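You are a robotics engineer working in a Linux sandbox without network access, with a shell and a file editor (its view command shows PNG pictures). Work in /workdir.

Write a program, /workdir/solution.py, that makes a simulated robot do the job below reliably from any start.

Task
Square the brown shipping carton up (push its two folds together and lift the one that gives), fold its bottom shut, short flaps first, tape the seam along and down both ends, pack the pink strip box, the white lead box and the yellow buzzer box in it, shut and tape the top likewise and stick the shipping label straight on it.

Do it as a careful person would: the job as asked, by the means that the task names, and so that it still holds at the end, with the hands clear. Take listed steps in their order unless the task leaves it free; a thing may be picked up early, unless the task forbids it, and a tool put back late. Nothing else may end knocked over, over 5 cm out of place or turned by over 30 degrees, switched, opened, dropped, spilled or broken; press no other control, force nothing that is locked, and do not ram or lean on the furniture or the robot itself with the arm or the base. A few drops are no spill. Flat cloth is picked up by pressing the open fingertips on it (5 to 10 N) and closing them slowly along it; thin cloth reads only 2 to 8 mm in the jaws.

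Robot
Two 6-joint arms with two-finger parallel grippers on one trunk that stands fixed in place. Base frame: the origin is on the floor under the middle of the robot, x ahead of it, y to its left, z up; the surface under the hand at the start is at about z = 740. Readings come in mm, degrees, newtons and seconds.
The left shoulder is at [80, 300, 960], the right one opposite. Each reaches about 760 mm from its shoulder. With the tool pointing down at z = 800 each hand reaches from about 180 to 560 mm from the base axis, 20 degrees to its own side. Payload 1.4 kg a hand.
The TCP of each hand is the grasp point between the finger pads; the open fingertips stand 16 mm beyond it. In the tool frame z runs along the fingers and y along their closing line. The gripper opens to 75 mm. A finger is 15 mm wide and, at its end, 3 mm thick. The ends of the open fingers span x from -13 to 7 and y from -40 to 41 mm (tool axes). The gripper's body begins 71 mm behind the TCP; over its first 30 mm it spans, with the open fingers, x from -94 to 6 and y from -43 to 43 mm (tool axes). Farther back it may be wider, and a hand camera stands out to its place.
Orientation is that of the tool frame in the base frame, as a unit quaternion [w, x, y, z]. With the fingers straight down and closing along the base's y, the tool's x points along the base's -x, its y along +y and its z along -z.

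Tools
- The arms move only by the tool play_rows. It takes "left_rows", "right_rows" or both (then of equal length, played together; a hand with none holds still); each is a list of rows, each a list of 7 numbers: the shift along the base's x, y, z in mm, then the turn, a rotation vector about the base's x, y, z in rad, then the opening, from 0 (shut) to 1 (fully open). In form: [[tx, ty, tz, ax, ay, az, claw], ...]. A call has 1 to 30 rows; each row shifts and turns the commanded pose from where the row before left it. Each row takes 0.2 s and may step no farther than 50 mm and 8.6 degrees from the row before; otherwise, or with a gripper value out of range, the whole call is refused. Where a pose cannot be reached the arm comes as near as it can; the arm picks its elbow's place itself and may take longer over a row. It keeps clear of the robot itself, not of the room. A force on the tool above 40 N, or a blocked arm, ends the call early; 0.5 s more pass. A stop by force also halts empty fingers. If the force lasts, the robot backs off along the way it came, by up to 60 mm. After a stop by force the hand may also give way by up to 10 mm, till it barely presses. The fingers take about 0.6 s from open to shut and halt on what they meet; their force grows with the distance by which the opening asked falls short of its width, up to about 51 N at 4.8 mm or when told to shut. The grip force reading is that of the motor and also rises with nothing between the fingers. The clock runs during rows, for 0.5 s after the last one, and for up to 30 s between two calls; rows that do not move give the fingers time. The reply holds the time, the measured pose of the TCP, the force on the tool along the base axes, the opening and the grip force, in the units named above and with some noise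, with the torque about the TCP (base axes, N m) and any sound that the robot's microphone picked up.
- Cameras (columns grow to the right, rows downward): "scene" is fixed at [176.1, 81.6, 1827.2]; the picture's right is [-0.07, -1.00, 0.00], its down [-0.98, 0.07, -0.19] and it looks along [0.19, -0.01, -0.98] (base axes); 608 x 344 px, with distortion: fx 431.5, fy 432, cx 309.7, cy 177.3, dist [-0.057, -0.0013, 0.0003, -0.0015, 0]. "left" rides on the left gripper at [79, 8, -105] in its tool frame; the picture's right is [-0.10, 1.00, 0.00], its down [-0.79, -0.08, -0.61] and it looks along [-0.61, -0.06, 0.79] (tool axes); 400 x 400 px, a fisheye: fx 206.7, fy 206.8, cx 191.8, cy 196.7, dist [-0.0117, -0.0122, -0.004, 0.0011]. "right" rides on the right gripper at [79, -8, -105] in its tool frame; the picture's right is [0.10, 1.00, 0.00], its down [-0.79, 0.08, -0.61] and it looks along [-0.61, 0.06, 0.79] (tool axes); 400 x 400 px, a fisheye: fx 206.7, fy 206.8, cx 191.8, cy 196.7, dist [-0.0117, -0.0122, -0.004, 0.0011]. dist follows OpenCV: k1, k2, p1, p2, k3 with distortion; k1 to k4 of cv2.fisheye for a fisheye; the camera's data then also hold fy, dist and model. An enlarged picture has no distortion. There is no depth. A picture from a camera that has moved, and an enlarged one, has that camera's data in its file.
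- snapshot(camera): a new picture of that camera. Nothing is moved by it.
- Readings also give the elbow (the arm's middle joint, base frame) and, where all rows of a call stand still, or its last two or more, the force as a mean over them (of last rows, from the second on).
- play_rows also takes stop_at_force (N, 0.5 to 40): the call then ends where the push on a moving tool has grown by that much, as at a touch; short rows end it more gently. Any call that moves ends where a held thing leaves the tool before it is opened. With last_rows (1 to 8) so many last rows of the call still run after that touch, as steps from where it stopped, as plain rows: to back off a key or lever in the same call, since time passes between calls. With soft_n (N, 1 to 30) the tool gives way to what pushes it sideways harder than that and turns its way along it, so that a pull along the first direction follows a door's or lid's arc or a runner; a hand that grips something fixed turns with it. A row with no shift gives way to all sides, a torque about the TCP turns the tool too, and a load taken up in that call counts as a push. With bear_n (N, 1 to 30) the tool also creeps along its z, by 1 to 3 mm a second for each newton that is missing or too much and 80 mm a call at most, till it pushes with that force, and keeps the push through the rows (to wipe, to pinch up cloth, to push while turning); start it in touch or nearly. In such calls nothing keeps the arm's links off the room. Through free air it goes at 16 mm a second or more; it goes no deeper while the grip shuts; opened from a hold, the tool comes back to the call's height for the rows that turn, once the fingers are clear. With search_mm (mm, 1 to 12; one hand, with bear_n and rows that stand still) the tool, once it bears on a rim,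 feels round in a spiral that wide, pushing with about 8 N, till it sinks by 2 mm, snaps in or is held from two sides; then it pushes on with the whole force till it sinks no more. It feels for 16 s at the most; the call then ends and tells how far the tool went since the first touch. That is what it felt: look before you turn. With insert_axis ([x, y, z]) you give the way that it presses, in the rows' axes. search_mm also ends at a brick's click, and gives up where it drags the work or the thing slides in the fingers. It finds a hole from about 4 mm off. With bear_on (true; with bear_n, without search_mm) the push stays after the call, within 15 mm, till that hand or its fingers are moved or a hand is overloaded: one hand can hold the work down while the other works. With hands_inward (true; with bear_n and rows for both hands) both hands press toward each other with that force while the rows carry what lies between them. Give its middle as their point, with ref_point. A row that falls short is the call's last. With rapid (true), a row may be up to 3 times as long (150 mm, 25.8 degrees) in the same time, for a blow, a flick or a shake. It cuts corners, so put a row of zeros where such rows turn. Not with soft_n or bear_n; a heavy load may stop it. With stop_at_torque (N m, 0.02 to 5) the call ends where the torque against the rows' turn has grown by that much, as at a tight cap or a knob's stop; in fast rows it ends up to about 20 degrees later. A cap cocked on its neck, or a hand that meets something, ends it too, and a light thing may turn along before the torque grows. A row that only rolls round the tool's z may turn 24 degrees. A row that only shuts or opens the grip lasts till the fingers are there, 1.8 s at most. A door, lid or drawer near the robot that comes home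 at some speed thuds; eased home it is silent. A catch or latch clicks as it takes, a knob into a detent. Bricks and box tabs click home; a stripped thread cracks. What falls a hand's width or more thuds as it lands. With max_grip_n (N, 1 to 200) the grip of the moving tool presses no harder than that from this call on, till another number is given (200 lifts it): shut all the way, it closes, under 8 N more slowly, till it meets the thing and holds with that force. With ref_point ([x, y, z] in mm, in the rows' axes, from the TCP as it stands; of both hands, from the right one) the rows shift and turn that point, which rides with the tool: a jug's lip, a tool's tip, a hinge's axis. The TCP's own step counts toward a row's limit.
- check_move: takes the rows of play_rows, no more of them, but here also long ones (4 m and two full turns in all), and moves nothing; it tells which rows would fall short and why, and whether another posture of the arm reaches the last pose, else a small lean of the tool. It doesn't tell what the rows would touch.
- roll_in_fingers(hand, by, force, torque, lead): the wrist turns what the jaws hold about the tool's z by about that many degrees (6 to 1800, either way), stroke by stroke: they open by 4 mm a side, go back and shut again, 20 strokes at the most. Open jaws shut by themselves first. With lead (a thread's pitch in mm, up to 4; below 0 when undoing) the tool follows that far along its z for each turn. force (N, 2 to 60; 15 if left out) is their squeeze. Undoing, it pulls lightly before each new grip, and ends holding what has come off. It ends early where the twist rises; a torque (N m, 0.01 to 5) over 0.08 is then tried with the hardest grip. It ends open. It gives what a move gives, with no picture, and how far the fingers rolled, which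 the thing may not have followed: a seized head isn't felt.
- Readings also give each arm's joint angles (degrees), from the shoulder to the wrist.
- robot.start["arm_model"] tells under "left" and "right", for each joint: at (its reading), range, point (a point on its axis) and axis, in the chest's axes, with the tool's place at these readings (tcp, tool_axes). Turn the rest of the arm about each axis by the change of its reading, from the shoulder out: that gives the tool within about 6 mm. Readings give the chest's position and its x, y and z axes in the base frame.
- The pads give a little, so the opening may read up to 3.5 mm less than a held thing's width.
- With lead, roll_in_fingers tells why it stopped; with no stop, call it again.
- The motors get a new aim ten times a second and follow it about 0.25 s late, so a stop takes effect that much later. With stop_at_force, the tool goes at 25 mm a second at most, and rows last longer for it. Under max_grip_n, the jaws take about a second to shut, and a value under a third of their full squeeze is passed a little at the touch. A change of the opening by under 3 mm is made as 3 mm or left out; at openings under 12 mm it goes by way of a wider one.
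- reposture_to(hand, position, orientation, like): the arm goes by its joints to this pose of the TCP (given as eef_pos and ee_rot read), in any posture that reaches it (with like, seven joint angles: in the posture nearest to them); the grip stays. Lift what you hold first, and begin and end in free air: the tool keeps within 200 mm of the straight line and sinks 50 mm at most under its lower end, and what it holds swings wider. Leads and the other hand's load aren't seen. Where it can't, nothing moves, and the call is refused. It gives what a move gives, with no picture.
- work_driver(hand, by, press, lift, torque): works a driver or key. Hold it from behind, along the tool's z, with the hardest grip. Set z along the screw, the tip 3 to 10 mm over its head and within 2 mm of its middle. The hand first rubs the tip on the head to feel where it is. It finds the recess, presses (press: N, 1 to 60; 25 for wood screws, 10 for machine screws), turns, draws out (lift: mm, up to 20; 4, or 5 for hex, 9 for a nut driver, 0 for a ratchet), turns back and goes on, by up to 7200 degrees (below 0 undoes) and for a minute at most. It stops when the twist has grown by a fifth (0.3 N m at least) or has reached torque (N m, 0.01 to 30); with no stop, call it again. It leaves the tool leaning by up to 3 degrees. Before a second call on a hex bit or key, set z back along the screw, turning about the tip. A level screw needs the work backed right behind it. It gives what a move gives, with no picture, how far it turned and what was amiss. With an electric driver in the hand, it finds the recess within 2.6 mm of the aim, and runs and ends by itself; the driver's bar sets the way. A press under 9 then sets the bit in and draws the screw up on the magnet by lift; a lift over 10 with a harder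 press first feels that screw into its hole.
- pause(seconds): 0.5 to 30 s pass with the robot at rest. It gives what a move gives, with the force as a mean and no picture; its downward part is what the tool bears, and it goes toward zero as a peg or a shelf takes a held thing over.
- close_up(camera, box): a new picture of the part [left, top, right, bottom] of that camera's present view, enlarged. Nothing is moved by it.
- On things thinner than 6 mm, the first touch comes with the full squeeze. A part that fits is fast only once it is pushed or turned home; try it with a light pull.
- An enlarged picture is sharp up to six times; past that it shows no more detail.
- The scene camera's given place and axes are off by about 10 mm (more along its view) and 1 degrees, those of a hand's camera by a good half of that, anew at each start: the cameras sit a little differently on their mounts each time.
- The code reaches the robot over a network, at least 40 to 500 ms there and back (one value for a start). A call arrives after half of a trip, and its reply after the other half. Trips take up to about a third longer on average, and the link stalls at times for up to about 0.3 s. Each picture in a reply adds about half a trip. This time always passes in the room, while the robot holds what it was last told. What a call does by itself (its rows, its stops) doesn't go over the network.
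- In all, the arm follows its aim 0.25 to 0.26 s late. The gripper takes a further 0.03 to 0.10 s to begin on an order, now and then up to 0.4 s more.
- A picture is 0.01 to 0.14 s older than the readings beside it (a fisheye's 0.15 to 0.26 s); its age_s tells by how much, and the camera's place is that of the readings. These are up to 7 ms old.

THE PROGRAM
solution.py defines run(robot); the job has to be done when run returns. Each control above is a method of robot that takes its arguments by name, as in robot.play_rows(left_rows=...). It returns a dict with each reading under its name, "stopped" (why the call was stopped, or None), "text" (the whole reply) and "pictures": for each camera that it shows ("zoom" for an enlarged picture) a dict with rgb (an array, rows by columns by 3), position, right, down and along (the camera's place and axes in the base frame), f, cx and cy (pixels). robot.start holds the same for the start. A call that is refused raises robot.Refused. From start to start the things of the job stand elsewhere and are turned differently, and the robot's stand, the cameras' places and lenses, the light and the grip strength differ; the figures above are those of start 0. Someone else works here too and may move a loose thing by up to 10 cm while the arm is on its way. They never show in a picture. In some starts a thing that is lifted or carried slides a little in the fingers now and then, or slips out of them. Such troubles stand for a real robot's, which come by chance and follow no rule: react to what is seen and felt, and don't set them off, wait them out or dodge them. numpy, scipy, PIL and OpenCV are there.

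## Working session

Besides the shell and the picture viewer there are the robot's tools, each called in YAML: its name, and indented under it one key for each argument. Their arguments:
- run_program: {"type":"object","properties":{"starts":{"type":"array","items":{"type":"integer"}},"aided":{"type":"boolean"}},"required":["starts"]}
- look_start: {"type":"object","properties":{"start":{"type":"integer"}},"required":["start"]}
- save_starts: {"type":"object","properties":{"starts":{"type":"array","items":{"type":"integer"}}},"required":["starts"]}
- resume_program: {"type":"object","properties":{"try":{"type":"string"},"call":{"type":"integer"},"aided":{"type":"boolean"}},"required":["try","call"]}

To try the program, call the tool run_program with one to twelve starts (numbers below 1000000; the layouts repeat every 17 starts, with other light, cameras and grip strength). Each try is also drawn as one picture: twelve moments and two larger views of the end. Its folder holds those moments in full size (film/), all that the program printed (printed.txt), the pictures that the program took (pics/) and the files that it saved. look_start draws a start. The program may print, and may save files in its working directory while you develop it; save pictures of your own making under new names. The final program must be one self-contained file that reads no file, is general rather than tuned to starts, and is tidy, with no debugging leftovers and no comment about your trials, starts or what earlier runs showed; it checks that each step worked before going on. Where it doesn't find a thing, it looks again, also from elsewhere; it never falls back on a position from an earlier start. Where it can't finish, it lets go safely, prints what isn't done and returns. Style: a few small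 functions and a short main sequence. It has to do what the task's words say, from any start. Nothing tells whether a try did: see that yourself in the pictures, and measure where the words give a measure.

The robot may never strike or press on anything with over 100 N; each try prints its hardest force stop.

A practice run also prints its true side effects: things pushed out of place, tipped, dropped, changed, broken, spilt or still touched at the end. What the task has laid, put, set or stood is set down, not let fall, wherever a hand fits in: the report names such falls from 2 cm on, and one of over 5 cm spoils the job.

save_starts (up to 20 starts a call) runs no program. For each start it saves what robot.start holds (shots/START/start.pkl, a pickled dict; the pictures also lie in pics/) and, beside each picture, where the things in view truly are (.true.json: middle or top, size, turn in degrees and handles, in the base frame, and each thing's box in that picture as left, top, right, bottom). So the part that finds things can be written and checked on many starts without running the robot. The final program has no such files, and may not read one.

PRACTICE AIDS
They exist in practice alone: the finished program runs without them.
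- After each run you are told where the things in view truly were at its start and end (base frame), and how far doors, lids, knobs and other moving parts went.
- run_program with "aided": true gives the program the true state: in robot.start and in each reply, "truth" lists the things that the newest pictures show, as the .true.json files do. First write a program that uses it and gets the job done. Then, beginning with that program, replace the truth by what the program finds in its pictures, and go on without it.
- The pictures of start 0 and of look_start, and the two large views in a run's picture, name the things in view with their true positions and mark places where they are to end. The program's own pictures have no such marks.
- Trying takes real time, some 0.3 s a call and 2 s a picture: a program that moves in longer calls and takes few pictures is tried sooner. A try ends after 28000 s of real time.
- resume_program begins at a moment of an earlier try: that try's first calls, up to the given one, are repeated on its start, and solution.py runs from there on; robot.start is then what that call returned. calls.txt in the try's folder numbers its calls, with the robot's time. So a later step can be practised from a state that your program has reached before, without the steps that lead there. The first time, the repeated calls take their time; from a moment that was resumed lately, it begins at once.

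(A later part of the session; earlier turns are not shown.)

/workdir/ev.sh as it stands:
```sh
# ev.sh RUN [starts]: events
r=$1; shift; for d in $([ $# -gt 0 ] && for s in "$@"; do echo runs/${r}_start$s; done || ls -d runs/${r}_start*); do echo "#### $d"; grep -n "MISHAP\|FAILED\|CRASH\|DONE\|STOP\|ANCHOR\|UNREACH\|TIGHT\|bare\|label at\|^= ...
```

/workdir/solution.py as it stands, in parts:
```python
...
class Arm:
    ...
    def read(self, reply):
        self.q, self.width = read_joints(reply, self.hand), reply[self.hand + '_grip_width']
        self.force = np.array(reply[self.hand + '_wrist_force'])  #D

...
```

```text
truly, at the start (base frame, mm): brown shipping carton middle [365.0, -102.0, 742.0], turned -83.0 degrees; pink strip box middle [557.0, -39.0, 758.0], turned 89.0 degrees; brown shipping carton inside top [320.0, -107.0, 818.0], turned -83.0 degrees; white lead box middle [389.0, 237.0, 759.0], turned 34.0 degrees; yellow buzzer box middle [328.0, 114.0, 757.0], turned 42.0 degrees; shipping label middle [594.0, -382.0, 815.0], turned -115.0 degrees; brown shipping carton left wall middle [360.0, -67.0, 748.0], turned to 2.0 degrees (shut 90.0, open 0.0); brown shipping carton left bottom flap middle [276.0, -77.0, 748.0], turned to 0.0 degrees (shut 90.0, open 0.0); brown shipping carton back bottom flap middle [295.0, -261.0, 751.0], turned to 0.0 degrees (shut 90.0, open 0.0); brown shipping carton left top flap middle [445.0, -57.0, 748.0], turned to 0.0 degrees (shut 90.0, open 0.0); brown shipping carton front bottom flap middle [276.0, -113.0, 742.0], turned to 0.0 degrees (shut 90.0, open 0.0); brown shipping carton back wall middle [383.0, -251.0, 751.0], turned to 178.0 degrees (shut 90.0, open 0.0); brown shipping carton front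 top flap middle [453.0, -91.0, 742.0], turned to 0.0 degrees (shut 90.0, open 0.0); brown shipping carton back top flap middle [471.0, -240.0, 751.0], turned to 0.0 degrees (shut 90.0, open 0.0)
truly, at the end (base frame, mm): brown shipping carton middle [490.0, 44.0, 792.0], turned -84.0 degrees; shipping label middle [383.0, 37.0, 845.0], turned 7.0 degrees; brown shipping carton left top flap middle [408.0, 106.0, 839.0], turned to 89.7 degrees (shut 90.0, open 0.0); brown shipping carton left wall middle [402.0, 144.0, 792.0], turned to 87.4 degrees (shut 90.0, open 0.0); brown shipping carton right top flap middle [421.0, -41.0, 839.0], turned to 89.7 degrees (shut 90.0, open 0.0); brown shipping carton right wall middle [427.0, -78.0, 792.0], turned to 87.4 degrees (shut 90.0, open 0.0); red tape gun middle [475.0, -567.0, 769.0], turned 4.0 degrees; brown shipping carton back top flap middle [376.0, 25.0, 843.0], turned to 89.9 degrees (shut 90.0, open 0.0); label feeder middle [617.0, -393.0, 777.0], turned -115.0 degrees; brown shipping carton front top flap middle [452.0, 40.0, 843.0], turned to 90.0 degrees (shut 90.0, open 0.0); brown shipping carton back wall middle [338.0, 21.0, 792.0], turned to 92.6 degrees (shut 90.0, open 0.0)
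truly, parts that move: brown shipping carton left wall turns from 90 (shut) to 0 (open) degrees: 2 at the start, 2 to 115.1 on the way, 87.4 at the end; brown shipping carton left bottom flap turns from 90 (shut) to 0 (open) degrees: 0 at the start, 0 to 112.7 on the way, 89.7 at the end; brown shipping carton back bottom flap turns from 90 (shut) to 0 (open) degrees: 0 at the start, -7.5 to 90.3 on the way, 90 at the end; brown shipping carton left top flap turns from 90 (shut) to 0 (open) degrees: 0 at the start, -2.5 to 123.7 on the way, 89.7 at the end; brown shipping carton front bottom flap turns from 90 (shut) to 0 (open) degrees: 0 at the start, -1.9 to 90.3 on the way, 90 at the end; brown shipping carton back wall turns from 90 (shut) to 0 (open) degrees: 178 at the start, 64.9 to 178 on the way, 92.6 at the end; brown shipping carton front top flap turns from 90 (shut) to 0 (open) degrees: 0 at the start, -7.3 to 90.3 on the way, 90 at the end; brown shipping carton back top flap turns from 90 (shut) to 0 (open) degrees: 0 at the start, -0.8 to 90.3 on the way, 89.9 at the end

start 2004: the program ran to its end; ended at 1652 s after 1146 calls; force stops 0; side effects: none; picture: runs/145_start2004/film.png
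truly, at the start (base frame, mm): pink strip box middle [366.0, 252.0, 758.0], turned 144.0 degrees; brown shipping carton inside top [311.0, 31.0, 818.0], turned -122.0 degrees; white lead box middle [220.0, 367.0, 759.0], turned -120.0 degrees; yellow buzzer box middle [423.0, 382.0, 757.0], turned 95.0 degrees; shipping label middle [460.0, -293.0, 815.0], turned -90.0 degrees; brown shipping carton back wall middle [271.0, -120.0, 751.0], turned to 178.0 degrees (shut 90.0, open 0.0); brown shipping carton back bottom flap middle [195.0, -73.0, 751.0], turned to 0.0 degrees (shut 90.0, open 0.0); brown shipping carton left bottom flap middle [295.0, 82.0, 748.0], turned to 0.0 degrees (shut 90.0, open 0.0); brown shipping carton front bottom flap middle [273.0, 54.0, 742.0], turned to 0.0 degrees (shut 90.0, open 0.0); brown shipping carton back top flap middle [346.0, -166.0, 751.0], turned to 0.0 degrees (shut 90.0, open 0.0); brown shipping carton left wall middle [367.0, 38.0, 748.0], turned to 2.0 degrees (shut 90.0, open 0.0); brown shipping carton front top flap middle [425.0, -39.0, 742.0], turned to 0.0 degrees (shut 90.0, open 0.0); brown shipping carton left top flap middle [440.0, -7.0, 748.0], turned to 0.0 degrees (shut 90.0, open 0.0); label feeder middle [486.0, -293.0, 777.0], turned -90.0 degrees; leaflet middle [694.0, -5.0, 873.0], turned -87.0 degrees; red tape gun middle [344.0, -436.0, 769.0], turned -2.0 degrees
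truly, at the end (base frame, mm): brown shipping carton middle [489.0, 16.0, 792.0], turned -87.0 degrees; shipping label middle [384.0, 10.0, 845.0], turned 2.0 degrees; red tape gun middle [349.0, -437.0, 769.0], turned -3.0 degrees; label feeder middle [486.0, -293.0, 777.0], turned -90.0 degrees; brown shipping carton left top flap middle [410.0, 82.0, 839.0], turned to 89.7 degrees (shut 90.0, open 0.0); brown shipping carton left wall middle [406.0, 120.0, 792.0], turned to 87.4 degrees (shut 90.0, open 0.0); brown shipping carton right top flap middle [415.0, -65.0, 839.0], turned to 89.7 degrees (shut 90.0, open 0.0); brown shipping carton right wall middle [419.0, -103.0, 792.0], turned to 87.4 degrees (shut 90.0, open 0.0); brown shipping carton back top flap middle [374.0, 3.0, 843.0], turned to 90.0 degrees (shut 90.0, open 0.0); brown shipping carton front top flap middle [451.0, 14.0, 843.0], turned to 90.0 degrees (shut 90.0, open 0.0); brown shipping carton back wall middle [336.0, 1.0, 792.0], turned to 92.6 degrees (shut 90.0, open 0.0)
truly, parts that move: brown shipping carton back wall turns from 90 (shut) to 0 (open) degrees: 178 at the start, 58.9 to 178 on the way, 92.6 at the end; brown shipping carton back bottom flap turns from 90 (shut) to 0 (open) degrees: 0 at the start, -6 to 90.3 on the way, 90 at the end; brown shipping carton left bottom flap turns from 90 (shut) to 0 (open) degrees: 0 at the start, 0 to 113.6 on the way, 89.7 at the end; brown shipping carton front bottom flap turns from 90 (shut) to 0 (open) degrees: 0 at the start, -1.5 to 90.3 on the way, 89.9 at the end; brown shipping carton back top flap turns from 90 (shut) to 0 (open) degrees: 0 at the start, -2.7 to 90.3 on the way, 90 at the end; brown shipping carton left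 wall turns from 90 (shut) to 0 (open) degrees: 2 at the start, 2 to 121.1 on the way, 87.4 at the end; brown shipping carton front top flap turns from 90 (shut) to 0 (open) degrees: 0 at the start, -6.9 to 90.3 on the way, 90 at the end; brown shipping carton left top flap turns from 90 (shut) to 0 (open) degrees: 0 at the start, -1.5 to 125.9 on the way, 89.7 at the end

start 2005: the program ran to its end; ended at 1597 s after 1246 calls; force stops 0; side effects: none; picture: runs/145_start2005/film.png
truly, at the start (base frame, mm): pink strip box middle [240.0, 113.0, 758.0], turned -9.0 degrees; brown shipping carton inside top [403.0, -188.0, 818.0], turned -177.0 degrees; white lead box middle [399.0, 237.0, 759.0], turned 1.0 degrees; yellow buzzer box middle [512.0, 153.0, 757.0], turned 44.0 degrees; shipping label middle [455.0, -450.0, 815.0], turned -90.0 degrees; brown shipping carton front top flap middle [409.0, -322.0, 742.0], turned to 0.0 degrees (shut 90.0, open 0.0); brown shipping carton back top flap middle [259.0, -329.0, 751.0], turned to 0.0 degrees (shut 90.0, open 0.0); brown shipping carton left top flap middle [444.0, -316.0, 748.0], turned to 0.0 degrees (shut 90.0, open 0.0); brown shipping carton back wall middle [255.0, -240.0, 751.0], turned to 178.0 degrees (shut 90.0, open 0.0); brown shipping carton left wall middle [440.0, -231.0, 748.0], turned to 2.0 degrees (shut 90.0, open 0.0); brown shipping carton back bottom flap middle [251.0, -151.0, 751.0], turned to 0.0 degrees (shut 90.0, open 0.0); label feeder middle [481.0, -450.0, 777.0], turned -90.0 degrees; brown shipping carton front bottom flap middle [401.0, -144.0, 742.0], turned to 0.0 degrees (shut 90.0, open 0.0); brown shipping carton left bottom flap middle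 [436.0, -147.0, 748.0], turned to 0.0 degrees (shut 90.0, open 0.0); red tape gun middle [344.0, -576.0, 769.0], turned 10.0 degrees; leaflet middle [669.0, -130.0, 873.0], turned -90.0 degrees
truly, at the end (base frame, mm): brown shipping carton middle [490.0, -1.0, 792.0], turned -88.0 degrees; shipping label middle [392.0, -4.0, 845.0], turned -1.0 degrees; label feeder middle [481.0, -450.0, 777.0], turned -90.0 degrees; brown shipping carton left top flap middle [413.0, 67.0, 839.0], turned to 89.7 degrees (shut 90.0, open 0.0); red tape gun middle [347.0, -572.0, 769.0], turned 10.0 degrees; brown shipping carton left wall middle [410.0, 105.0, 792.0], turned to 87.4 degrees (shut 90.0, open 0.0); brown shipping carton right top flap middle [413.0, -80.0, 839.0], turned to 89.7 degrees (shut 90.0, open 0.0); brown shipping carton right wall middle [416.0, -118.0, 792.0], turned to 87.4 degrees (shut 90.0, open 0.0); brown shipping carton back top flap middle [375.0, -11.0, 843.0], turned to 90.0 degrees (shut 90.0, open 0.0); brown shipping carton front top flap middle [452.0, -2.0, 843.0], turned to 90.0 degrees (shut 90.0, open 0.0); brown shipping carton back wall middle [336.0, -12.0, 792.0], turned to 92.6 degrees (shut 90.0, open 0.0)
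truly, parts that move: brown shipping carton front top flap turns from 90 (shut) to 0 (open) degrees: 0 at the start, -6.4 to 90.3 on the way, 90 at the end; brown shipping carton back top flap turns from 90 (shut) to 0 (open) degrees: 0 at the start, -5.5 to 90.3 on the way, 90 at the end; brown shipping carton left top flap turns from 90 (shut) to 0 (open) degrees: 0 at the start, -1.5 to 126.8 on the way, 89.7 at the end; brown shipping carton back wall turns from 90 (shut) to 0 (open) degrees: 178 at the start, 61.4 to 178 on the way, 92.6 at the end; brown shipping carton left wall turns from 90 (shut) to 0 (open) degrees: 2 at the start, 2 to 118.6 on the way, 87.4 at the end; brown shipping carton back bottom flap turns from 90 (shut) to 0 (open) degrees: 0 at the start, -6.8 to 90.3 on the way, 90 at the end; brown shipping carton front bottom flap turns from 90 (shut) to 0 (open) degrees: 0 at the start, -3.8 to 90.3 on the way, 90 at the end; brown shipping carton left bottom flap turns from 90 (shut) to 0 (open) degrees: 0 at the start, 0 to 90 on the way, 89.7 at the end

start 2006: the program ran to its end; ended at 1490 s after 1255 calls; force stops 0; side effects: none; picture: runs/145_start2006/film.png
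truly, at the start (base frame, mm): brown shipping carton middle [392.0, 86.0, 742.0], turned -87.0 degrees; pink strip box middle [420.0, 270.0, 758.0], turned 171.0 degrees; brown shipping carton inside top [348.0, 84.0, 818.0], turned -87.0 degrees; white lead box middle [317.0, 406.0, 759.0], turned -175.0 degrees; yellow buzzer box middle [477.0, 471.0, 757.0], turned 65.0 degrees; shipping label middle [613.0, -229.0, 815.0], turned -101.0 degrees; brown shipping carton back bottom flap middle [311.0, -68.0, 751.0], turned to 0.0 degrees (shut 90.0, open 0.0); brown shipping carton back wall middle [400.0, -64.0, 751.0], turned to 178.0 degrees (shut 90.0, open 0.0); brown shipping carton front bottom flap middle [303.0, 81.0, 742.0], turned to 0.0 degrees (shut 90.0, open 0.0); brown shipping carton left bottom flap middle [306.0, 117.0, 748.0], turned to 0.0 degrees (shut 90.0, open 0.0); brown shipping carton left wall middle [390.0, 121.0, 748.0], turned to 2.0 degrees (shut 90.0, open 0.0); brown shipping carton left top flap middle [475.0, 126.0, 748.0], turned to 0.0 degrees (shut 90.0, open 0.0); brown shipping carton back top flap middle [489.0, -59.0, 751.0], turned to 0.0 degrees (shut 90.0, open 0.0); brown shipping carton front top flap middle [481.0, 91.0, 742.0], turned to 0.0 degrees (shut 90.0, open 0.0); leaflet middle [710.0, 144.0, 873.0], turned -80.0 degrees
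truly, at the end (base frame, mm): brown shipping carton middle [488.0, 23.0, 792.0], turned -95.0 degrees; shipping label middle [383.0, 30.0, 845.0], turned -5.0 degrees; brown shipping carton left top flap middle [419.0, 100.0, 839.0], turned to 89.8 degrees (shut 90.0, open 0.0); brown shipping carton left wall middle [421.0, 138.0, 792.0], turned to 87.5 degrees (shut 90.0, open 0.0); brown shipping carton right top flap middle [404.0, -47.0, 839.0], turned to 89.8 degrees (shut 90.0, open 0.0); brown shipping carton right wall middle [402.0, -85.0, 792.0], turned to 87.5 degrees (shut 90.0, open 0.0); red tape gun middle [548.0, -390.0, 769.0], turned -10.0 degrees; brown shipping carton back top flap middle [373.0, 26.0, 843.0], turned to 90.1 degrees (shut 90.0, open 0.0); brown shipping carton back wall middle [334.0, 30.0, 792.0], turned to 92.5 degrees (shut 90.0, open 0.0); brown shipping carton front top flap middle [450.0, 26.0, 843.0], turned to 90.1 degrees (shut 90.0, open 0.0); label feeder middle [638.0, -234.0, 777.0], turned -101.0 degrees
truly, parts that move: brown shipping carton back bottom flap turns from 90 (shut) to 0 (open) degrees: 0 at the start, -13.8 to 90.3 on the way, 90 at the end; brown shipping carton back wall turns from 90 (shut) to 0 (open) degrees: 178 at the start, 60.4 to 178 on the way, 92.5 at the end; brown shipping carton front bottom flap turns from 90 (shut) to 0 (open) degrees: 0 at the start, -12.1 to 90.3 on the way, 90 at the end; brown shipping carton left bottom flap turns from 90 (shut) to 0 (open) degrees: 0 at the start, 0 to 119.4 on the way, 89.7 at the end; brown shipping carton left wall turns from 90 (shut) to 0 (open) degrees: 2 at the start, 2 to 119.6 on the way, 87.5 at the end; brown shipping carton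 left top flap turns from 90 (shut) to 0 (open) degrees: 0 at the start, -1.3 to 128.8 on the way, 89.8 at the end; brown shipping carton back top flap turns from 90 (shut) to 0 (open) degrees: 0 at the start, -4 to 90.3 on the way, 90.1 at the end; brown shipping carton front top flap turns from 90 (shut) to 0 (open) degrees: 0 at the start, -9.7 to 90.3 on the way, 90.1 at the end

start 2007: the program ran to its end; ended at 1622 s after 1150 calls; force stops 0; side effects: none; picture: runs/145_start2007/film.png
truly, at the start (base frame, mm): pink strip box middle [407.0, 228.0, 758.0], turned -69.0 degrees; brown shipping carton inside top [370.0, 24.0, 818.0], turned -85.0 degrees; white lead box middle [398.0, 392.0, 759.0], turned -108.0 degrees; yellow buzzer box middle [522.0, 283.0, 757.0], turned -89.0 degrees; shipping label middle [536.0, -283.0, 815.0], turned -85.0 degrees; brown shipping carton left bottom flap middle [327.0, 56.0, 748.0], turned to 0.0 degrees (shut 90.0, open 0.0); brown shipping carton left wall middle [412.0, 63.0, 748.0], turned to 2.0 degrees (shut 90.0, open 0.0); brown shipping carton back bottom flap middle [338.0, -129.0, 751.0], turned to 0.0 degrees (shut 90.0, open 0.0); brown shipping carton front bottom flap middle [326.0, 21.0, 742.0], turned to 0.0 degrees (shut 90.0, open 0.0); brown shipping carton left top flap middle [496.0, 69.0, 748.0], turned to 0.0 degrees (shut 90.0, open 0.0); brown shipping carton back wall middle [426.0, -122.0, 751.0], turned to 178.0 degrees (shut 90.0, open 0.0); brown shipping carton front top flap middle [503.0, 35.0, 742.0], turned to 0.0 degrees (shut 90.0, open 0.0); brown shipping carton back top flap middle [515.0, -115.0, 751.0], turned to 0.0 degrees (shut 90.0,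 open 0.0); label feeder middle [562.0, -281.0, 777.0], turned -85.0 degrees
truly, at the end (base frame, mm): brown shipping carton middle [483.0, 24.0, 792.0], turned -84.0 degrees; shipping label middle [379.0, 11.0, 845.0], turned 6.0 degrees; brown shipping carton left top flap middle [401.0, 87.0, 839.0], turned to 89.7 degrees (shut 90.0, open 0.0); brown shipping carton left wall middle [396.0, 124.0, 792.0], turned to 87.4 degrees (shut 90.0, open 0.0); brown shipping carton right top flap middle [413.0, -60.0, 839.0], turned to 89.7 degrees (shut 90.0, open 0.0); brown shipping carton right wall middle [418.0, -98.0, 792.0], turned to 87.4 degrees (shut 90.0, open 0.0); label feeder middle [561.0, -281.0, 777.0], turned -85.0 degrees; red tape gun middle [537.0, -472.0, 769.0], turned -2.0 degrees; brown shipping carton back top flap middle [369.0, 6.0, 843.0], turned to 90.0 degrees (shut 90.0, open 0.0); brown shipping carton front top flap middle [445.0, 20.0, 843.0], turned to 90.0 degrees (shut 90.0, open 0.0); brown shipping carton back wall middle [331.0, 2.0, 792.0], turned to 92.6 degrees (shut 90.0, open 0.0)
truly, parts that move: brown shipping carton left bottom flap turns from 90 (shut) to 0 (open) degrees: 0 at the start, 0 to 90 on the way, 89.7 at the end; brown shipping carton left wall turns from 90 (shut) to 0 (open) degrees: 2 at the start, 2 to 118.8 on the way, 87.4 at the end; brown shipping carton back bottom flap turns from 90 (shut) to 0 (open) degrees: 0 at the start, -7.1 to 90.3 on the way, 90 at the end; brown shipping carton front bottom flap turns from 90 (shut) to 0 (open) degrees: 0 at the start, -8.3 to 90.3 on the way, 89.9 at the end; brown shipping carton left top flap turns from 90 (shut) to 0 (open) degrees: 0 at the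 start, -1.3 to 124.9 on the way, 89.7 at the end; brown shipping carton back wall turns from 90 (shut) to 0 (open) degrees: 178 at the start, 61.2 to 178 on the way, 92.6 at the end; brown shipping carton front top flap turns from 90 (shut) to 0 (open) degrees: 0 at the start, -7.4 to 90.3 on the way, 90 at the end; brown shipping carton back top flap turns from 90 (shut) to 0 (open) degrees: 0 at the start, -3.2 to 90.3 on the way, 90 at the end

start 2008: the program ran to its end; ended at 1885 s after 1390 calls; force stops 0; side effects: none; picture: runs/145_start2008/film.png
truly, at the start (base frame, mm): pink strip box middle [428.0, 278.0, 758.0], turned 28.0 degrees; brown shipping carton inside top [414.0, -21.0, 818.0], turned -72.0 degrees; white lead box middle [602.0, 291.0, 759.0], turned 30.0 degrees; yellow buzzer box middle [696.0, 48.0, 757.0], turned 9.0 degrees; shipping label middle [652.0, -299.0, 815.0], turned -115.0 degrees; brown shipping carton back bottom flap middle [418.0, -178.0, 751.0], turned to 0.0 degrees (shut 90.0, open 0.0); brown shipping carton front bottom flap middle [372.0, -35.0, 742.0], turned to 0.0 degrees (shut 90.0, open 0.0); brown shipping carton back wall middle [502.0, -150.0, 751.0], turned to 178.0 degrees (shut 90.0, open 0.0); brown shipping carton left bottom flap middle [365.0, 0.0, 748.0], turned to 0.0 degrees (shut 90.0, open 0.0); brown shipping carton left wall middle [446.0, 26.0, 748.0], turned to 2.0 degrees (shut 90.0, open 0.0); brown shipping carton back top flap middle [587.0, -123.0, 751.0], turned to 0.0 degrees (shut 90.0, open 0.0); brown shipping carton front top flap middle [541.0, 19.0, 742.0], turned to 0.0 degrees (shut 90.0, open 0.0); brown shipping carton left top flap middle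 [527.0, 52.0, 748.0], turned to 0.0 degrees (shut 90.0, open 0.0); label feeder middle [675.0, -310.0, 777.0], turned -115.0 degrees
truly, at the end (base frame, mm): brown shipping carton middle [497.0, 4.0, 792.0], turned -89.0 degrees; shipping label middle [395.0, 3.0, 845.0], turned 1.0 degrees; brown shipping carton left top flap middle [420.0, 73.0, 839.0], turned to 89.7 degrees (shut 90.0, open 0.0); brown shipping carton left wall middle [418.0, 111.0, 792.0], turned to 87.4 degrees (shut 90.0, open 0.0); brown shipping carton right top flap middle [420.0, -75.0, 839.0], turned to 89.7 degrees (shut 90.0, open 0.0); brown shipping carton right wall middle [422.0, -113.0, 792.0], turned to 87.4 degrees (shut 90.0, open 0.0); brown shipping carton back top flap middle [382.0, -5.0, 843.0], turned to 90.0 degrees (shut 90.0, open 0.0); brown shipping carton front top flap middle [459.0, 3.0, 843.0], turned to 90.0 degrees (shut 90.0, open 0.0); brown shipping carton back wall middle [343.0, -6.0, 792.0], turned to 92.6 degrees (shut 90.0, open 0.0)
truly, parts that move: brown shipping carton back bottom flap turns from 90 (shut) to 0 (open) degrees: 0 at the start, -13.1 to 90.3 on the way, 90 at the end; brown shipping carton front bottom flap turns from 90 (shut) to 0 (open) degrees: 0 at the start, -11.7 to 90.3 on the way, 90 at the end; brown shipping carton back wall turns from 90 (shut) to 0 (open) degrees: 178 at the start, 61.2 to 178 on the way, 92.6 at the end; brown shipping carton left bottom flap turns from 90 (shut) to 0 (open) degrees: 0 at the start, -8.3 to 108.9 on the way, 89.7 at the end; brown shipping carton left wall turns from 90 (shut) to 0 (open) degrees: 2 at the start, 2 to 118.8 on the way, 87.4 at the end; brown shipping carton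 back top flap turns from 90 (shut) to 0 (open) degrees: 0 at the start, -3.6 to 90.3 on the way, 90 at the end; brown shipping carton front top flap turns from 90 (shut) to 0 (open) degrees: 0 at the start, -7.9 to 90.3 on the way, 90 at the end; brown shipping carton left top flap turns from 90 (shut) to 0 (open) degrees: 0 at the start, -5.8 to 124.9 on the way, 89.7 at the end

start 2009: the program ran to its end; ended at 1288 s after 1124 calls; force stops 0; side effects: none; picture: runs/145_start2009/film.png
truly, at the start (base frame, mm): brown shipping carton middle [473.0, 3.0, 742.0], turned -68.0 degrees; pink strip box middle [478.0, 205.0, 758.0], turned -170.0 degrees; brown shipping carton inside top [432.0, -14.0, 818.0], turned -68.0 degrees; white lead box middle [465.0, 385.0, 759.0], turned 92.0 degrees; yellow buzzer box middle [602.0, 216.0, 757.0], turned -68.0 degrees; shipping label middle [712.0, -279.0, 815.0], turned -95.0 degrees; brown shipping carton front bottom flap middle [391.0, -30.0, 742.0], turned to 0.0 degrees (shut 90.0, open 0.0); brown shipping carton left bottom flap middle [381.0, 3.0, 748.0], turned to 0.0 degrees (shut 90.0, open 0.0); brown shipping carton back bottom flap middle [449.0, -169.0, 751.0], turned to 0.0 degrees (shut 90.0, open 0.0); brown shipping carton left wall middle [460.0, 36.0, 748.0], turned to 2.0 degrees (shut 90.0, open 0.0); brown shipping carton back wall middle [531.0, -135.0, 751.0], turned to 178.0 degrees (shut 90.0, open 0.0); brown shipping carton left top flap middle [538.0, 68.0, 748.0], turned to 0.0 degrees (shut 90.0, open 0.0); brown shipping carton front top flap middle [555.0, 37.0, 742.0], turned to 0.0 degrees (shut 90.0, open 0.0); brown shipping carton back top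 flap middle [613.0, -101.0, 751.0], turned to 0.0 degrees (shut 90.0, open 0.0)
truly, at the end (base frame, mm): brown shipping carton middle [497.0, 34.0, 792.0], turned -83.0 degrees; shipping label middle [390.0, 20.0, 845.0], turned 8.0 degrees; brown shipping carton left top flap middle [414.0, 95.0, 839.0], turned to 89.8 degrees (shut 90.0, open 0.0); brown shipping carton left wall middle [408.0, 132.0, 792.0], turned to 87.4 degrees (shut 90.0, open 0.0); brown shipping carton right top flap middle [429.0, -52.0, 839.0], turned to 89.8 degrees (shut 90.0, open 0.0); brown shipping carton right wall middle [435.0, -90.0, 792.0], turned to 87.4 degrees (shut 90.0, open 0.0); red tape gun middle [552.0, -473.0, 769.0], turned 9.0 degrees; brown shipping carton back top flap middle [384.0, 13.0, 843.0], turned to 90.1 degrees (shut 90.0, open 0.0); brown shipping carton front top flap middle [460.0, 29.0, 843.0], turned to 90.1 degrees (shut 90.0, open 0.0); brown shipping carton back wall middle [346.0, 9.0, 792.0], turned to 92.6 degrees (shut 90.0, open 0.0)
truly, parts that move: brown shipping carton front bottom flap turns from 90 (shut) to 0 (open) degrees: 0 at the start, -1.5 to 90.3 on the way, 90 at the end; brown shipping carton left bottom flap turns from 90 (shut) to 0 (open) degrees: 0 at the start, 0 to 108.7 on the way, 89.7 at the end; brown shipping carton back bottom flap turns from 90 (shut) to 0 (open) degrees: 0 at the start, -7.3 to 90.3 on the way, 90 at the end; brown shipping carton left wall turns from 90 (shut) to 0 (open) degrees: 2 at the start, 2 to 118.4 on the way, 87.4 at the end; brown shipping carton back wall turns from 90 (shut) to 0 (open) degrees: 178 at the start, 61.6 to 178 on the way, 92.6 at the end; brown shipping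 carton left top flap turns from 90 (shut) to 0 (open) degrees: 0 at the start, -1.3 to 123.9 on the way, 89.8 at the end; brown shipping carton front top flap turns from 90 (shut) to 0 (open) degrees: 0 at the start, -7.2 to 90.3 on the way, 90.1 at the end; brown shipping carton back top flap turns from 90 (shut) to 0 (open) degrees: 0 at the start, -2.3 to 90.3 on the way, 90.1 at the end

start 2010: the program ran to its end; ended at 1526 s after 1145 calls; force stops 0; side effects: none; picture: runs/145_start2010/film.png
truly, at the start (base frame, mm): brown shipping carton middle [352.0, -39.0, 742.0], turned -93.0 degrees; pink strip box middle [332.0, 260.0, 758.0], turned -99.0 degrees; brown shipping carton inside top [307.0, -36.0, 818.0], turned -93.0 degrees; white lead box middle [472.0, 308.0, 759.0], turned -8.0 degrees; yellow buzzer box middle [512.0, 147.0, 757.0], turned 146.0 degrees; shipping label middle [500.0, -328.0, 815.0], turned -99.0 degrees; brown shipping carton left wall middle [354.0, -4.0, 748.0], turned to 2.0 degrees (shut 90.0, open 0.0); brown shipping carton front bottom flap middle [263.0, -34.0, 742.0], turned to 0.0 degrees (shut 90.0, open 0.0); brown shipping carton back wall middle [343.0, -189.0, 751.0], turned to 178.0 degrees (shut 90.0, open 0.0); brown shipping carton left bottom flap middle [269.0, 1.0, 748.0], turned to 0.0 degrees (shut 90.0, open 0.0); brown shipping carton back bottom flap middle [254.0, -184.0, 751.0], turned to 0.0 degrees (shut 90.0, open 0.0); brown shipping carton front top flap middle [440.0, -44.0, 742.0], turned to 0.0 degrees (shut 90.0, open 0.0); brown shipping carton left top flap middle [438.0, -9.0, 748.0], turned to 0.0 degrees (shut 90.0, open 0.0); brown shipping carton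 back top flap middle [432.0, -194.0, 751.0], turned to 0.0 degrees (shut 90.0, open 0.0); label feeder middle [525.0, -332.0, 777.0], turned -99.0 degrees
truly, at the end (base frame, mm): brown shipping carton middle [479.0, 33.0, 792.0], turned -83.0 degrees; shipping label middle [370.0, 17.0, 845.0], turned 7.0 degrees; label feeder middle [525.0, -332.0, 777.0], turned -99.0 degrees; brown shipping carton left top flap middle [396.0, 94.0, 839.0], turned to 89.7 degrees (shut 90.0, open 0.0); brown shipping carton left wall middle [390.0, 132.0, 792.0], turned to 87.5 degrees (shut 90.0, open 0.0); brown shipping carton right top flap middle [411.0, -53.0, 839.0], turned to 89.7 degrees (shut 90.0, open 0.0); brown shipping carton right wall middle [417.0, -90.0, 792.0], turned to 87.5 degrees (shut 90.0, open 0.0); red tape gun middle [544.0, -471.0, 769.0], turned 6.0 degrees; brown shipping carton back top flap middle [366.0, 13.0, 843.0], turned to 90.1 degrees (shut 90.0, open 0.0); brown shipping carton front top flap middle [442.0, 29.0, 843.0], turned to 90.1 degrees (shut 90.0, open 0.0); brown shipping carton back wall middle [328.0, 8.0, 792.0], turned to 92.5 degrees (shut 90.0, open 0.0)
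truly, parts that move: brown shipping carton left wall turns from 90 (shut) to 0 (open) degrees: 2 at the start, 2 to 125.6 on the way, 87.5 at the end; brown shipping carton front bottom flap turns from 90 (shut) to 0 (open) degrees: 0 at the start, -3.2 to 90.3 on the way, 90 at the end; brown shipping carton back wall turns from 90 (shut) to 0 (open) degrees: 178 at the start, 54.4 to 178 on the way, 92.5 at the end; brown shipping carton left bottom flap turns from 90 (shut) to 0 (open) degrees: 0 at the start, 0 to 90.5 on the way, 89.7 at the end; brown shipping carton back bottom flap turns from 90 (shut) to 0 (open) degrees: 0 at the start, -4.2 to 90.3 on the way, 89.9 at the end; brown shipping carton front top flap turns from 90 (shut) to 0 (open) degrees: 0 at the start, -7.7 to 90.3 on the way, 90.1 at the end; brown shipping carton left top flap turns from 90 (shut) to 0 (open) degrees: 0 at the start, -1.7 to 125.1 on the way, 89.7 at the end; brown shipping carton back top flap turns from 90 (shut) to 0 (open) degrees: 0 at the start, -2.3 to 90.3 on the way, 90.1 at the end

start 2011: the program ran to its end; ended at 1251 s after 1122 calls; force stops 0; side effects: none; picture: runs/145_start2011/film.png
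truly, at the start (base frame, mm): pink strip box middle [435.0, 65.0, 758.0], turned 8.0 degrees; brown shipping carton inside top [352.0, -106.0, 818.0], turned -99.0 degrees; white lead box middle [459.0, 279.0, 759.0], turned 76.0 degrees; yellow buzzer box middle [647.0, 211.0, 757.0], turned -174.0 degrees; shipping label middle [565.0, -440.0, 815.0], turned -95.0 degrees; brown shipping carton left bottom flap middle [317.0, -65.0, 748.0], turned to 0.0 degrees (shut 90.0, open 0.0); brown shipping carton front bottom flap middle [308.0, -99.0, 742.0], turned to 0.0 degrees (shut 90.0, open 0.0); brown shipping carton back bottom flap middle [285.0, -248.0, 751.0], turned to 0.0 degrees (shut 90.0, open 0.0); brown shipping carton left wall middle [401.0, -78.0, 748.0], turned to 2.0 degrees (shut 90.0, open 0.0); brown shipping carton back wall middle [373.0, -261.0, 751.0], turned to 178.0 degrees (shut 90.0, open 0.0); brown shipping carton left top flap middle [485.0, -91.0, 748.0], turned to 0.0 degrees (shut 90.0, open 0.0); brown shipping carton front top flap middle [484.0, -126.0, 742.0], turned to 0.0 degrees (shut 90.0, open 0.0); brown shipping carton back top flap middle [461.0, -274.0, 751.0], turned to 0.0 degrees (shut 90.0, open 0.0)
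truly, at the end (base frame, mm): brown shipping carton middle [489.0, 30.0, 792.0], turned -84.0 degrees; shipping label middle [380.0, 16.0, 845.0], turned 5.0 degrees; brown shipping carton left top flap middle [408.0, 92.0, 839.0], turned to 89.7 degrees (shut 90.0, open 0.0); brown shipping carton left wall middle [402.0, 130.0, 792.0], turned to 87.4 degrees (shut 90.0, open 0.0); brown shipping carton right top flap middle [419.0, -55.0, 839.0], turned to 89.7 degrees (shut 90.0, open 0.0); brown shipping carton right wall middle [424.0, -93.0, 792.0], turned to 87.4 degrees (shut 90.0, open 0.0); label feeder middle [591.0, -442.0, 777.0], turned -95.0 degrees; brown shipping carton back top flap middle [375.0, 12.0, 843.0], turned to 90.1 degrees (shut 90.0, open 0.0); brown shipping carton front top flap middle [451.0, 26.0, 843.0], turned to 90.0 degrees (shut 90.0, open 0.0); brown shipping carton back wall middle [337.0, 8.0, 792.0], turned to 92.6 degrees (shut 90.0, open 0.0)
truly, parts that move: brown shipping carton left bottom flap turns from 90 (shut) to 0 (open) degrees: 0 at the start, 0 to 120.5 on the way, 89.7 at the end; brown shipping carton front bottom flap turns from 90 (shut) to 0 (open) degrees: 0 at the start, -1.1 to 90.3 on the way, 90 at the end; brown shipping carton back bottom flap turns from 90 (shut) to 0 (open) degrees: 0 at the start, -3.8 to 90.3 on the way, 90 at the end; brown shipping carton left wall turns from 90 (shut) to 0 (open) degrees: 2 at the start, 2 to 120.7 on the way, 87.4 at the end; brown shipping carton back wall turns from 90 (shut) to 0 (open) degrees: 178 at the start, 59.3 to 178 on the way, 92.6 at the end; brown shipping carton left top flap turns from 90 (shut) to 0 (open) degrees: 0 at the start,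 -2.9 to 127.8 on the way, 89.7 at the end; brown shipping carton front top flap turns from 90 (shut) to 0 (open) degrees: 0 at the start, -7.3 to 90.3 on the way, 90 at the end; brown shipping carton back top flap turns from 90 (shut) to 0 (open) degrees: 0 at the start, -2.2 to 90.3 on the way, 90.1 at the end
```

```bash
cd /workdir && N=14 bash ev.sh 145 | cut -c1-170; cat runs/145_start*/printed.txt | head -20; grep -l FAILED runs/145*/log.txt
```

```text
#### runs/145_start2000
[6] 203:STOP row 7 (left hand): the held thing left the tool [] ['left']
[6] 204:MISHAP something slipped out of the fingers call 717 
[9] 264:STOP row 11 (right hand): the held thing left the tool [] []
[11] 344:    label at (([ -3.2, -27.9]), (-179.54873162732036))
[12] 346:DONE t1315
#### runs/145_start2001
[1] 70:UNREACHABLE left [249.5 102.4 916. ] (([-70.4, -30.7, 175.5, -29.8,  28.3,  59.5]), (-0.46302725686439317))
[11] 334:    label at (([ -3.8, -27.8]), (179.2115958198395))
[12] 336:DONE t1731
#### runs/145_start2002
[8] 242:STOP row 3 (left hand): the held thing left the tool [] []
[9] 249:STOP row 9 (right hand): the held thing left the tool [] []
[9] 278:STOP gun slid [ 6.   0.  -7.3] 1.3
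[11] 330:    label at (([ -3.6, -30.9]), (-179.87596937724481))
[12] 332:DONE t1472
#### runs/145_start2003
[4] 143:STOP  [('right', '6', '5.0')] []
[4] 153:ANCHOR right False [ 0.  -1.2 -0.3 -0.2  5.4  0.8] time: 716.1
[5] 178:UNREACHABLE left [419.8 155.3 935.7] (([  0.9,  40.6,  82.6,  84.8, -75.6,  93.2]), (3.1836338311671994))
[9] 277:STOP gun slid [  0.5   0.  -14.5] 3.3
[9] 284:STOP  [('right', '8', '6.0')] []
[9] 291:ANCHOR right False [ 0.1 -0.7  0.1 -0.7  5.1  0.4] time: 1286.7
[11] 343:    label at (([ -6.6, -30.7]), (-179.90544762705846))
[12] 345:DONE t1506
#### runs/145_start2004
[1] 58:UNREACHABLE left [197.7 113.2 915.8] (([-92.2, -41.1, 175.3, -10.5,  48. ,  45.6]), (-0.32118567270600806))
[11] 317:    label at (([ -3.8, -27.8]), (179.38237283073178))
[12] 319:DONE t1652
#### runs/145_start2005
[5] 179:UNREACHABLE right [ 419.8 -155.3  935.7] (([ -0.9,  40.6,  82.6,  84.8,  75.6, -93.2]), (3.1836338311671852))
[9] 256:STOP row 6 (right hand): the held thing left the tool [] []
[11] 337:    label at (([ -0.6, -22. ]), (178.8500319102939))
[12] 339:DONE t1596
#### runs/145_start2006
[3] 86:MISHAP the short flaps do not go down call 335 
[3] 108:MISHAP the carton is not as it should be call 396 
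[9] 284:STOP row 10 (right hand): the held thing left the tool [] []
[11] 336:STOP row 4 (right hand): the held thing left the tool [] []
[11] 362:    label at (([ -1.3, -28.4]), (178.4252545948924))
[12] 364:DONE t1489
#### runs/145_start2007
[11] 320:    label at (([ -1.5, -28. ]), (-179.16965617997374))
[12] 322:DONE t1622
#### runs/145_start2008
[2] 96:MISHAP a short flap did not fold call 358 
[3] 129:MISHAP the short flaps do not go down call 463 
[4] 179:STOP row 1 (right hand): the held thing left the tool [] ['right']
[4] 180:MISHAP something slipped out of the fingers call 582 
[9] 332:STOP row 8 (right hand): the held thing left the tool [] []
[9] 350:STOP gun slid [ 8.2  0.  -3.2] 1.0
[11] 410:    label at (([ -3.3, -24.9]), (179.96595222775863))
[12] 412:DONE t1885
#### runs/145_start2009
[4] 129:STOP gun slid [ 6.6 -0.  -3.5] 1.0
[6] 175:STOP row 1 (left hand): the held thing left the tool [] ['left']
[6] 176:MISHAP something slipped out of the fingers call 626 
[9] 283:STOP gun slid [ 6.4  0.  -2. ] 1.0
[11] 333:    label at (([ -1.8, -31. ]), (-179.25721557741065))
[12] 335:DONE t1288
#### runs/145_start2010
[1] 62:STOP  [('left', '2', '3.0')] []
[1] 70:ANCHOR left False [-0.5 -0.4  0.9  0.3  1.2 -0.3] time: 331.4
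[11] 337:    label at (([  0.6, -34.2]), (-179.68852531481912))
[12] 339:DONE t1526
#### runs/145_start2011
[11] 311:    label at (([  1.2, -34.2]), (178.28483692594807))
[12] 313:DONE t1251
```

View /workdir/runs/145_start2008/film.png

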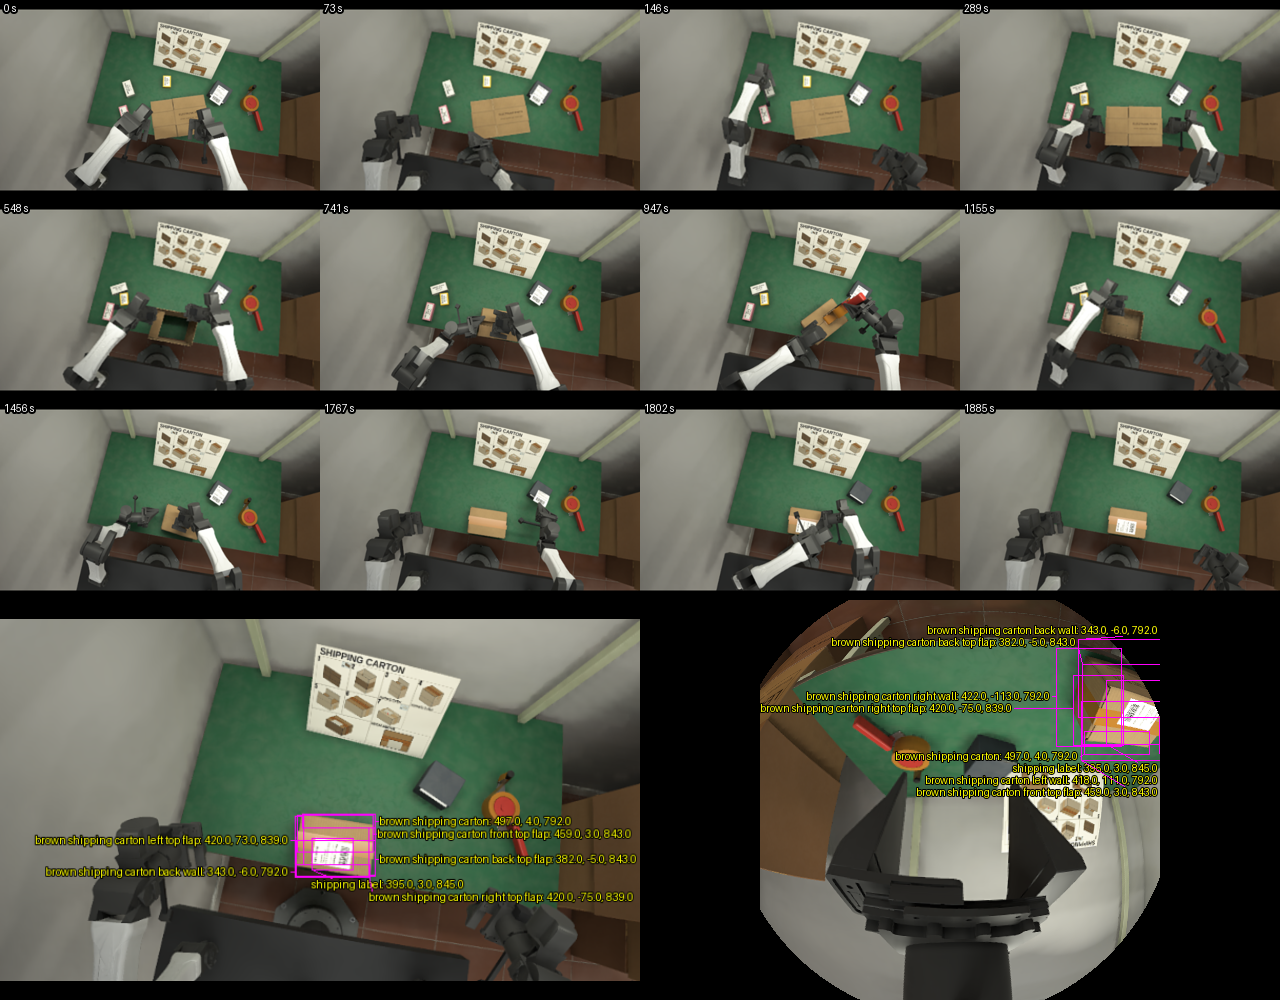

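```bash
cd /workdir && grep -h "bare" runs/145*/log.txt | tr -d '\n' | cut -c1-1500; echo; grep -h "packed" runs/145*/log.txt | tr -d '\n' | cut -c1-900; echo; sed -n 78,125p runs/145_start2006/log.txt | cut -c1-190
```

```text
    bare [np.int64(0), np.int64(0), np.int64(0)]    bare [np.int64(0), np.int64(0), np.int64(0)]    bare [np.int64(0), np.int64(0), np.int64(0)]    bare [np.int64(0), np.int64(0), np.int64(0)]    bare [np.int64(0), np.int64(0), np.int64(0)]    bare [np.int64(0), np.int64(0), np.int64(0)]    bare [np.int64(0), np.int64(0), np.int64(0)]    bare [np.int64(0), np.int64(0), np.int64(0)]    bare [np.int64(0), np.int64(0), np.int64(0)]    bare [np.int64(0), np.int64(0), np.int64(0)]    bare [np.int64(0), np.int64(0), np.int64(0)]    bare [np.int64(0), np.int64(0), np.int64(0)]    bare [np.int64(0), np.int64(0), np.int64(0)]    bare [np.int64(0), np.int64(0), np.int64(0)]    bare [np.int64(0), np.int64(0), np.int64(0)]    bare [np.int64(0), np.int64(0), np.int64(0)]    bare [np.int64(0), np.int64(0), np.int64(0)]    bare [np.int64(0), np.int64(0), np.int64(0)]    bare [np.int64(0), np.int64(0), np.int64(0)]    bare [np.int64(0), np.int64(0), np.int64(0)]    bare [np.int64(0), np.int64(0), np.int64(0)]    bare [np.int64(0), np.int64(0), np.int64(0)]    bare [np.int64(0), np.int64(0), np.int64(0)]    bare [np.int64(0), np.int64(0), np.int64(0)]

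    packed 0.97    packed 0.89    packed 0.97    packed 0.97    packed 0.87    packed 0.97    packed 0.96    packed 0.90    packed 0.97    packed 0.97    packed 0.86    packed 0.97    packed 0.98    packed 0.88    packed 0.97    packed 0.98    packed 0.94    packed 0.95    packed 0.97    packed 0.87    packed 0.97    packed 0.94    packed 0.83    packed 0.93    packed 0.97    packed 0.92    packed 0.97    packed 0.96    packed 0.88    packed 0.96    packed 0.97    packed 0.89    packed 0.97    packed 0.97    packed 0.94    packed 0.97

   #22 t378 slr [373.8 -69.  918. ] yaw -1.7 tip 0 w=88 n=0 f=3 l=44 r=79 fit 0.39 | off [2.6 1.2] -0.3 f+5 l+4 tip 0
== 3 fold_long_flaps call 308 t378
site (0, 0, 0) worth 10
   #23 t384 slr [407.2 -55.1 918. ] yaw 0.1 tip 0 w=88 n=0 f=3 l=44 r=79 fit 0.33 | off [2.2 0.2] -0.6 f+4 l+4 r+13 tip 0
   #24 t393 slr [407.3 -55.9 918. ] yaw 1.2 tip 0 w=88 n=0 f=3 l=44 r=79 fit 0.39 | off [ 1.  -0.9] 0.3 f+4 l+4 r+13 tip 0
   bridge t399 r at [362.5  -0.3 979.7] err [-3.   3.8 46.5] 6.9deg F [-2.6 -3.3 18.7] w 0.0
   bridge t406 r at [360.9  -3.7 959.6] err [-4.7  0.4 26.5] 2.4deg F [-3.1 -2.  19.6] w 0.0
   bridge t413 r at [358.9  -1.  967.4] err [-6.6  3.1 34.3] 2.5deg F [-4.9 -1.  26.4] w 0.0
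MISHAP the short flaps do not go down call 335 
   #25 t429 sr [412.7 -53.9 918. ] yaw 3.4 tip 0 w=84 n=-1 f=-3 l=40 r=69 fit 0.55 | off [-0.3  0.9] 0.2  tip 0
    gun score 1.93
   #26 t429 gun [ 523. -411.] -12 err [0.2 1.5] 0.2 ['s', 'r']
    label score 2.32
   #27 t429 label [ 601. -253.] -13 err [-0.7  0.9] 0.5 ['s', 'r']
    yellow score 3.44 1.17 2.46
   #28 t429 yellow [496. 450.] 64 err [-0.5 -1.3] 1.7 ['s', 'l']
    pink score 4.41 2.57 1.13
   #29 t429 pink [477. 339.] -1 err [-2.3 -1.5] -0.9 ['s', 'l']
    white score 3.80 1.46 0.91
   #30 t429 white [334. 393.] 2 err [-0.6 -0.5] -0.2 ['s', 'l']
   #31 t441 slr [413.8 -54.5 918. ] yaw 3.3 tip 0 w=84 n=-1 f=-3 l=40 r=69 fit 0.44 | off [0.8 0.3] 0.1  tip 0
   flap t447 l at [486.4  53.6 975.7] err [-0.3 -0.2  0.8] 0.3deg F [ 0.7  0.1 -0.2] w 2.6
site (0, 0, 0) worth 10
   #32 t454 slr [414.1 -55.6 918. ] yaw 3.0 tip 0 w=84 n=-1 f=-3 l=40 r=69 fit 0.39 | off [0.3 0.2] 0.3  tip 0
   bridge t461 r at [366.2  -4.8 958.7] err [-4.6  0.4 25.6] 4.2deg F [-0.1 -5.1  9.3] w 0.0
   bridge t467 r at [365.1  -5.2 948.1] err [-5.7 -0.  15. ] 2.7deg F [-0.9  0.9  7.9] w 0.0
   bridge t473 r at [361.9  -3.8 924.8] err [-8.9  1.3 -8.3] 3.0deg F [0.2 4.4 9.9] w 0.0
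   far t483 l at [433.6  47.6 951.2] err [ 1.1 -1.9 12.8] 2.1deg F [0.5 1.1 4.5] w 2.6
   #33 t490 slr [433.8 -57.8 918. ] yaw 9.4 tip 0 w=84 n=-9 f=68 l=89 r=89 fit 0.03 | off [4.5 4.8] 1.0 w-4 n-8 tip 6
   #34 t490 s [433.6 -62.4 918. ] yaw 9.5 tip 0 w=84 n=-7 f=70 l=89 r=89 fit 0.14 | off [4.  0.2] 1.0 w-4 n-6 f+5 tip 6
MISHAP the carton is not as it should be call 396 
   #35 t512 sr [440.   43.9 918. ] yaw 17.9 tip 0 w=87 n=-1 f=30 l=67 r=86 fit 0.41 | off [-1.2  0.3] 0.4 l-15 tip 0
    gun score 1.93
   #36 t512 gun [ 523. -411.] -12 err [-0.2  1.7] 0.1 ['s', 'r']
    label score 2.45
   #37 t512 label [ 600. -253.] -13 err [-0.9  1.1] 0.4 ['s', 'r']
    yellow score 3.56 1.09 2.46
   #38 t512 yellow [496. 449.] 63 err [-1.  -2.4] 0.2 ['s', 'l']
    pink score 4.40 2.51 1.02
   #39 t512 pink [477. 339.] -1 err [-1.9 -1.6] -1.2 ['s', 'l']
    white score 3.78 1.44 0.85
   #40 t512 white [333. 393.] 3 err [-1.1 -1. ] 0.3 ['s', 'l']
   #41 t525 sl [440.6  42.9 918. ] yaw 18.3 tip 0 w=87 n=-1 f=31 l=67 r=86 fit 0.35 | off [-0.6 -0.6] 0.7 l-15 tip 0
   flap t531 l at [452.5 155.8 968.1] err [-1.4 -1.   0.9] 0.4deg F [ 0.8 -0.4  0.8] w 2.6
site (0, 0, 0) worth 10
   #42 t537 slr [407.8 -49.8 918. ] yaw 0.4 tip 0 w=87 n=-1 f=31 l=67 r=86 fit 0.34 | off [-0.4  1.1] 0.4 l-15 tip 0
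   far t541 l at [429.1  53.8 938.1] err [-1.8 -0.7 -0.3] 1.2deg F [ 1.2 -0.2  2.9] w 2.6
   #43 t547 slr [410.  -50.6 918. ] yaw 1.4 tip 0 w=87 n=-1 f=66 l=89 r=89 fit 0.33 | off [ 0.8 -2.4] 0.9  tip 0
```

```bash
cd /workdir && cp final_v2.py solution.py && python3 -c "import ast;ast.parse(open('solution.py').read())" && grep -c "#D\|truth" solution.py
```

```text
0
```

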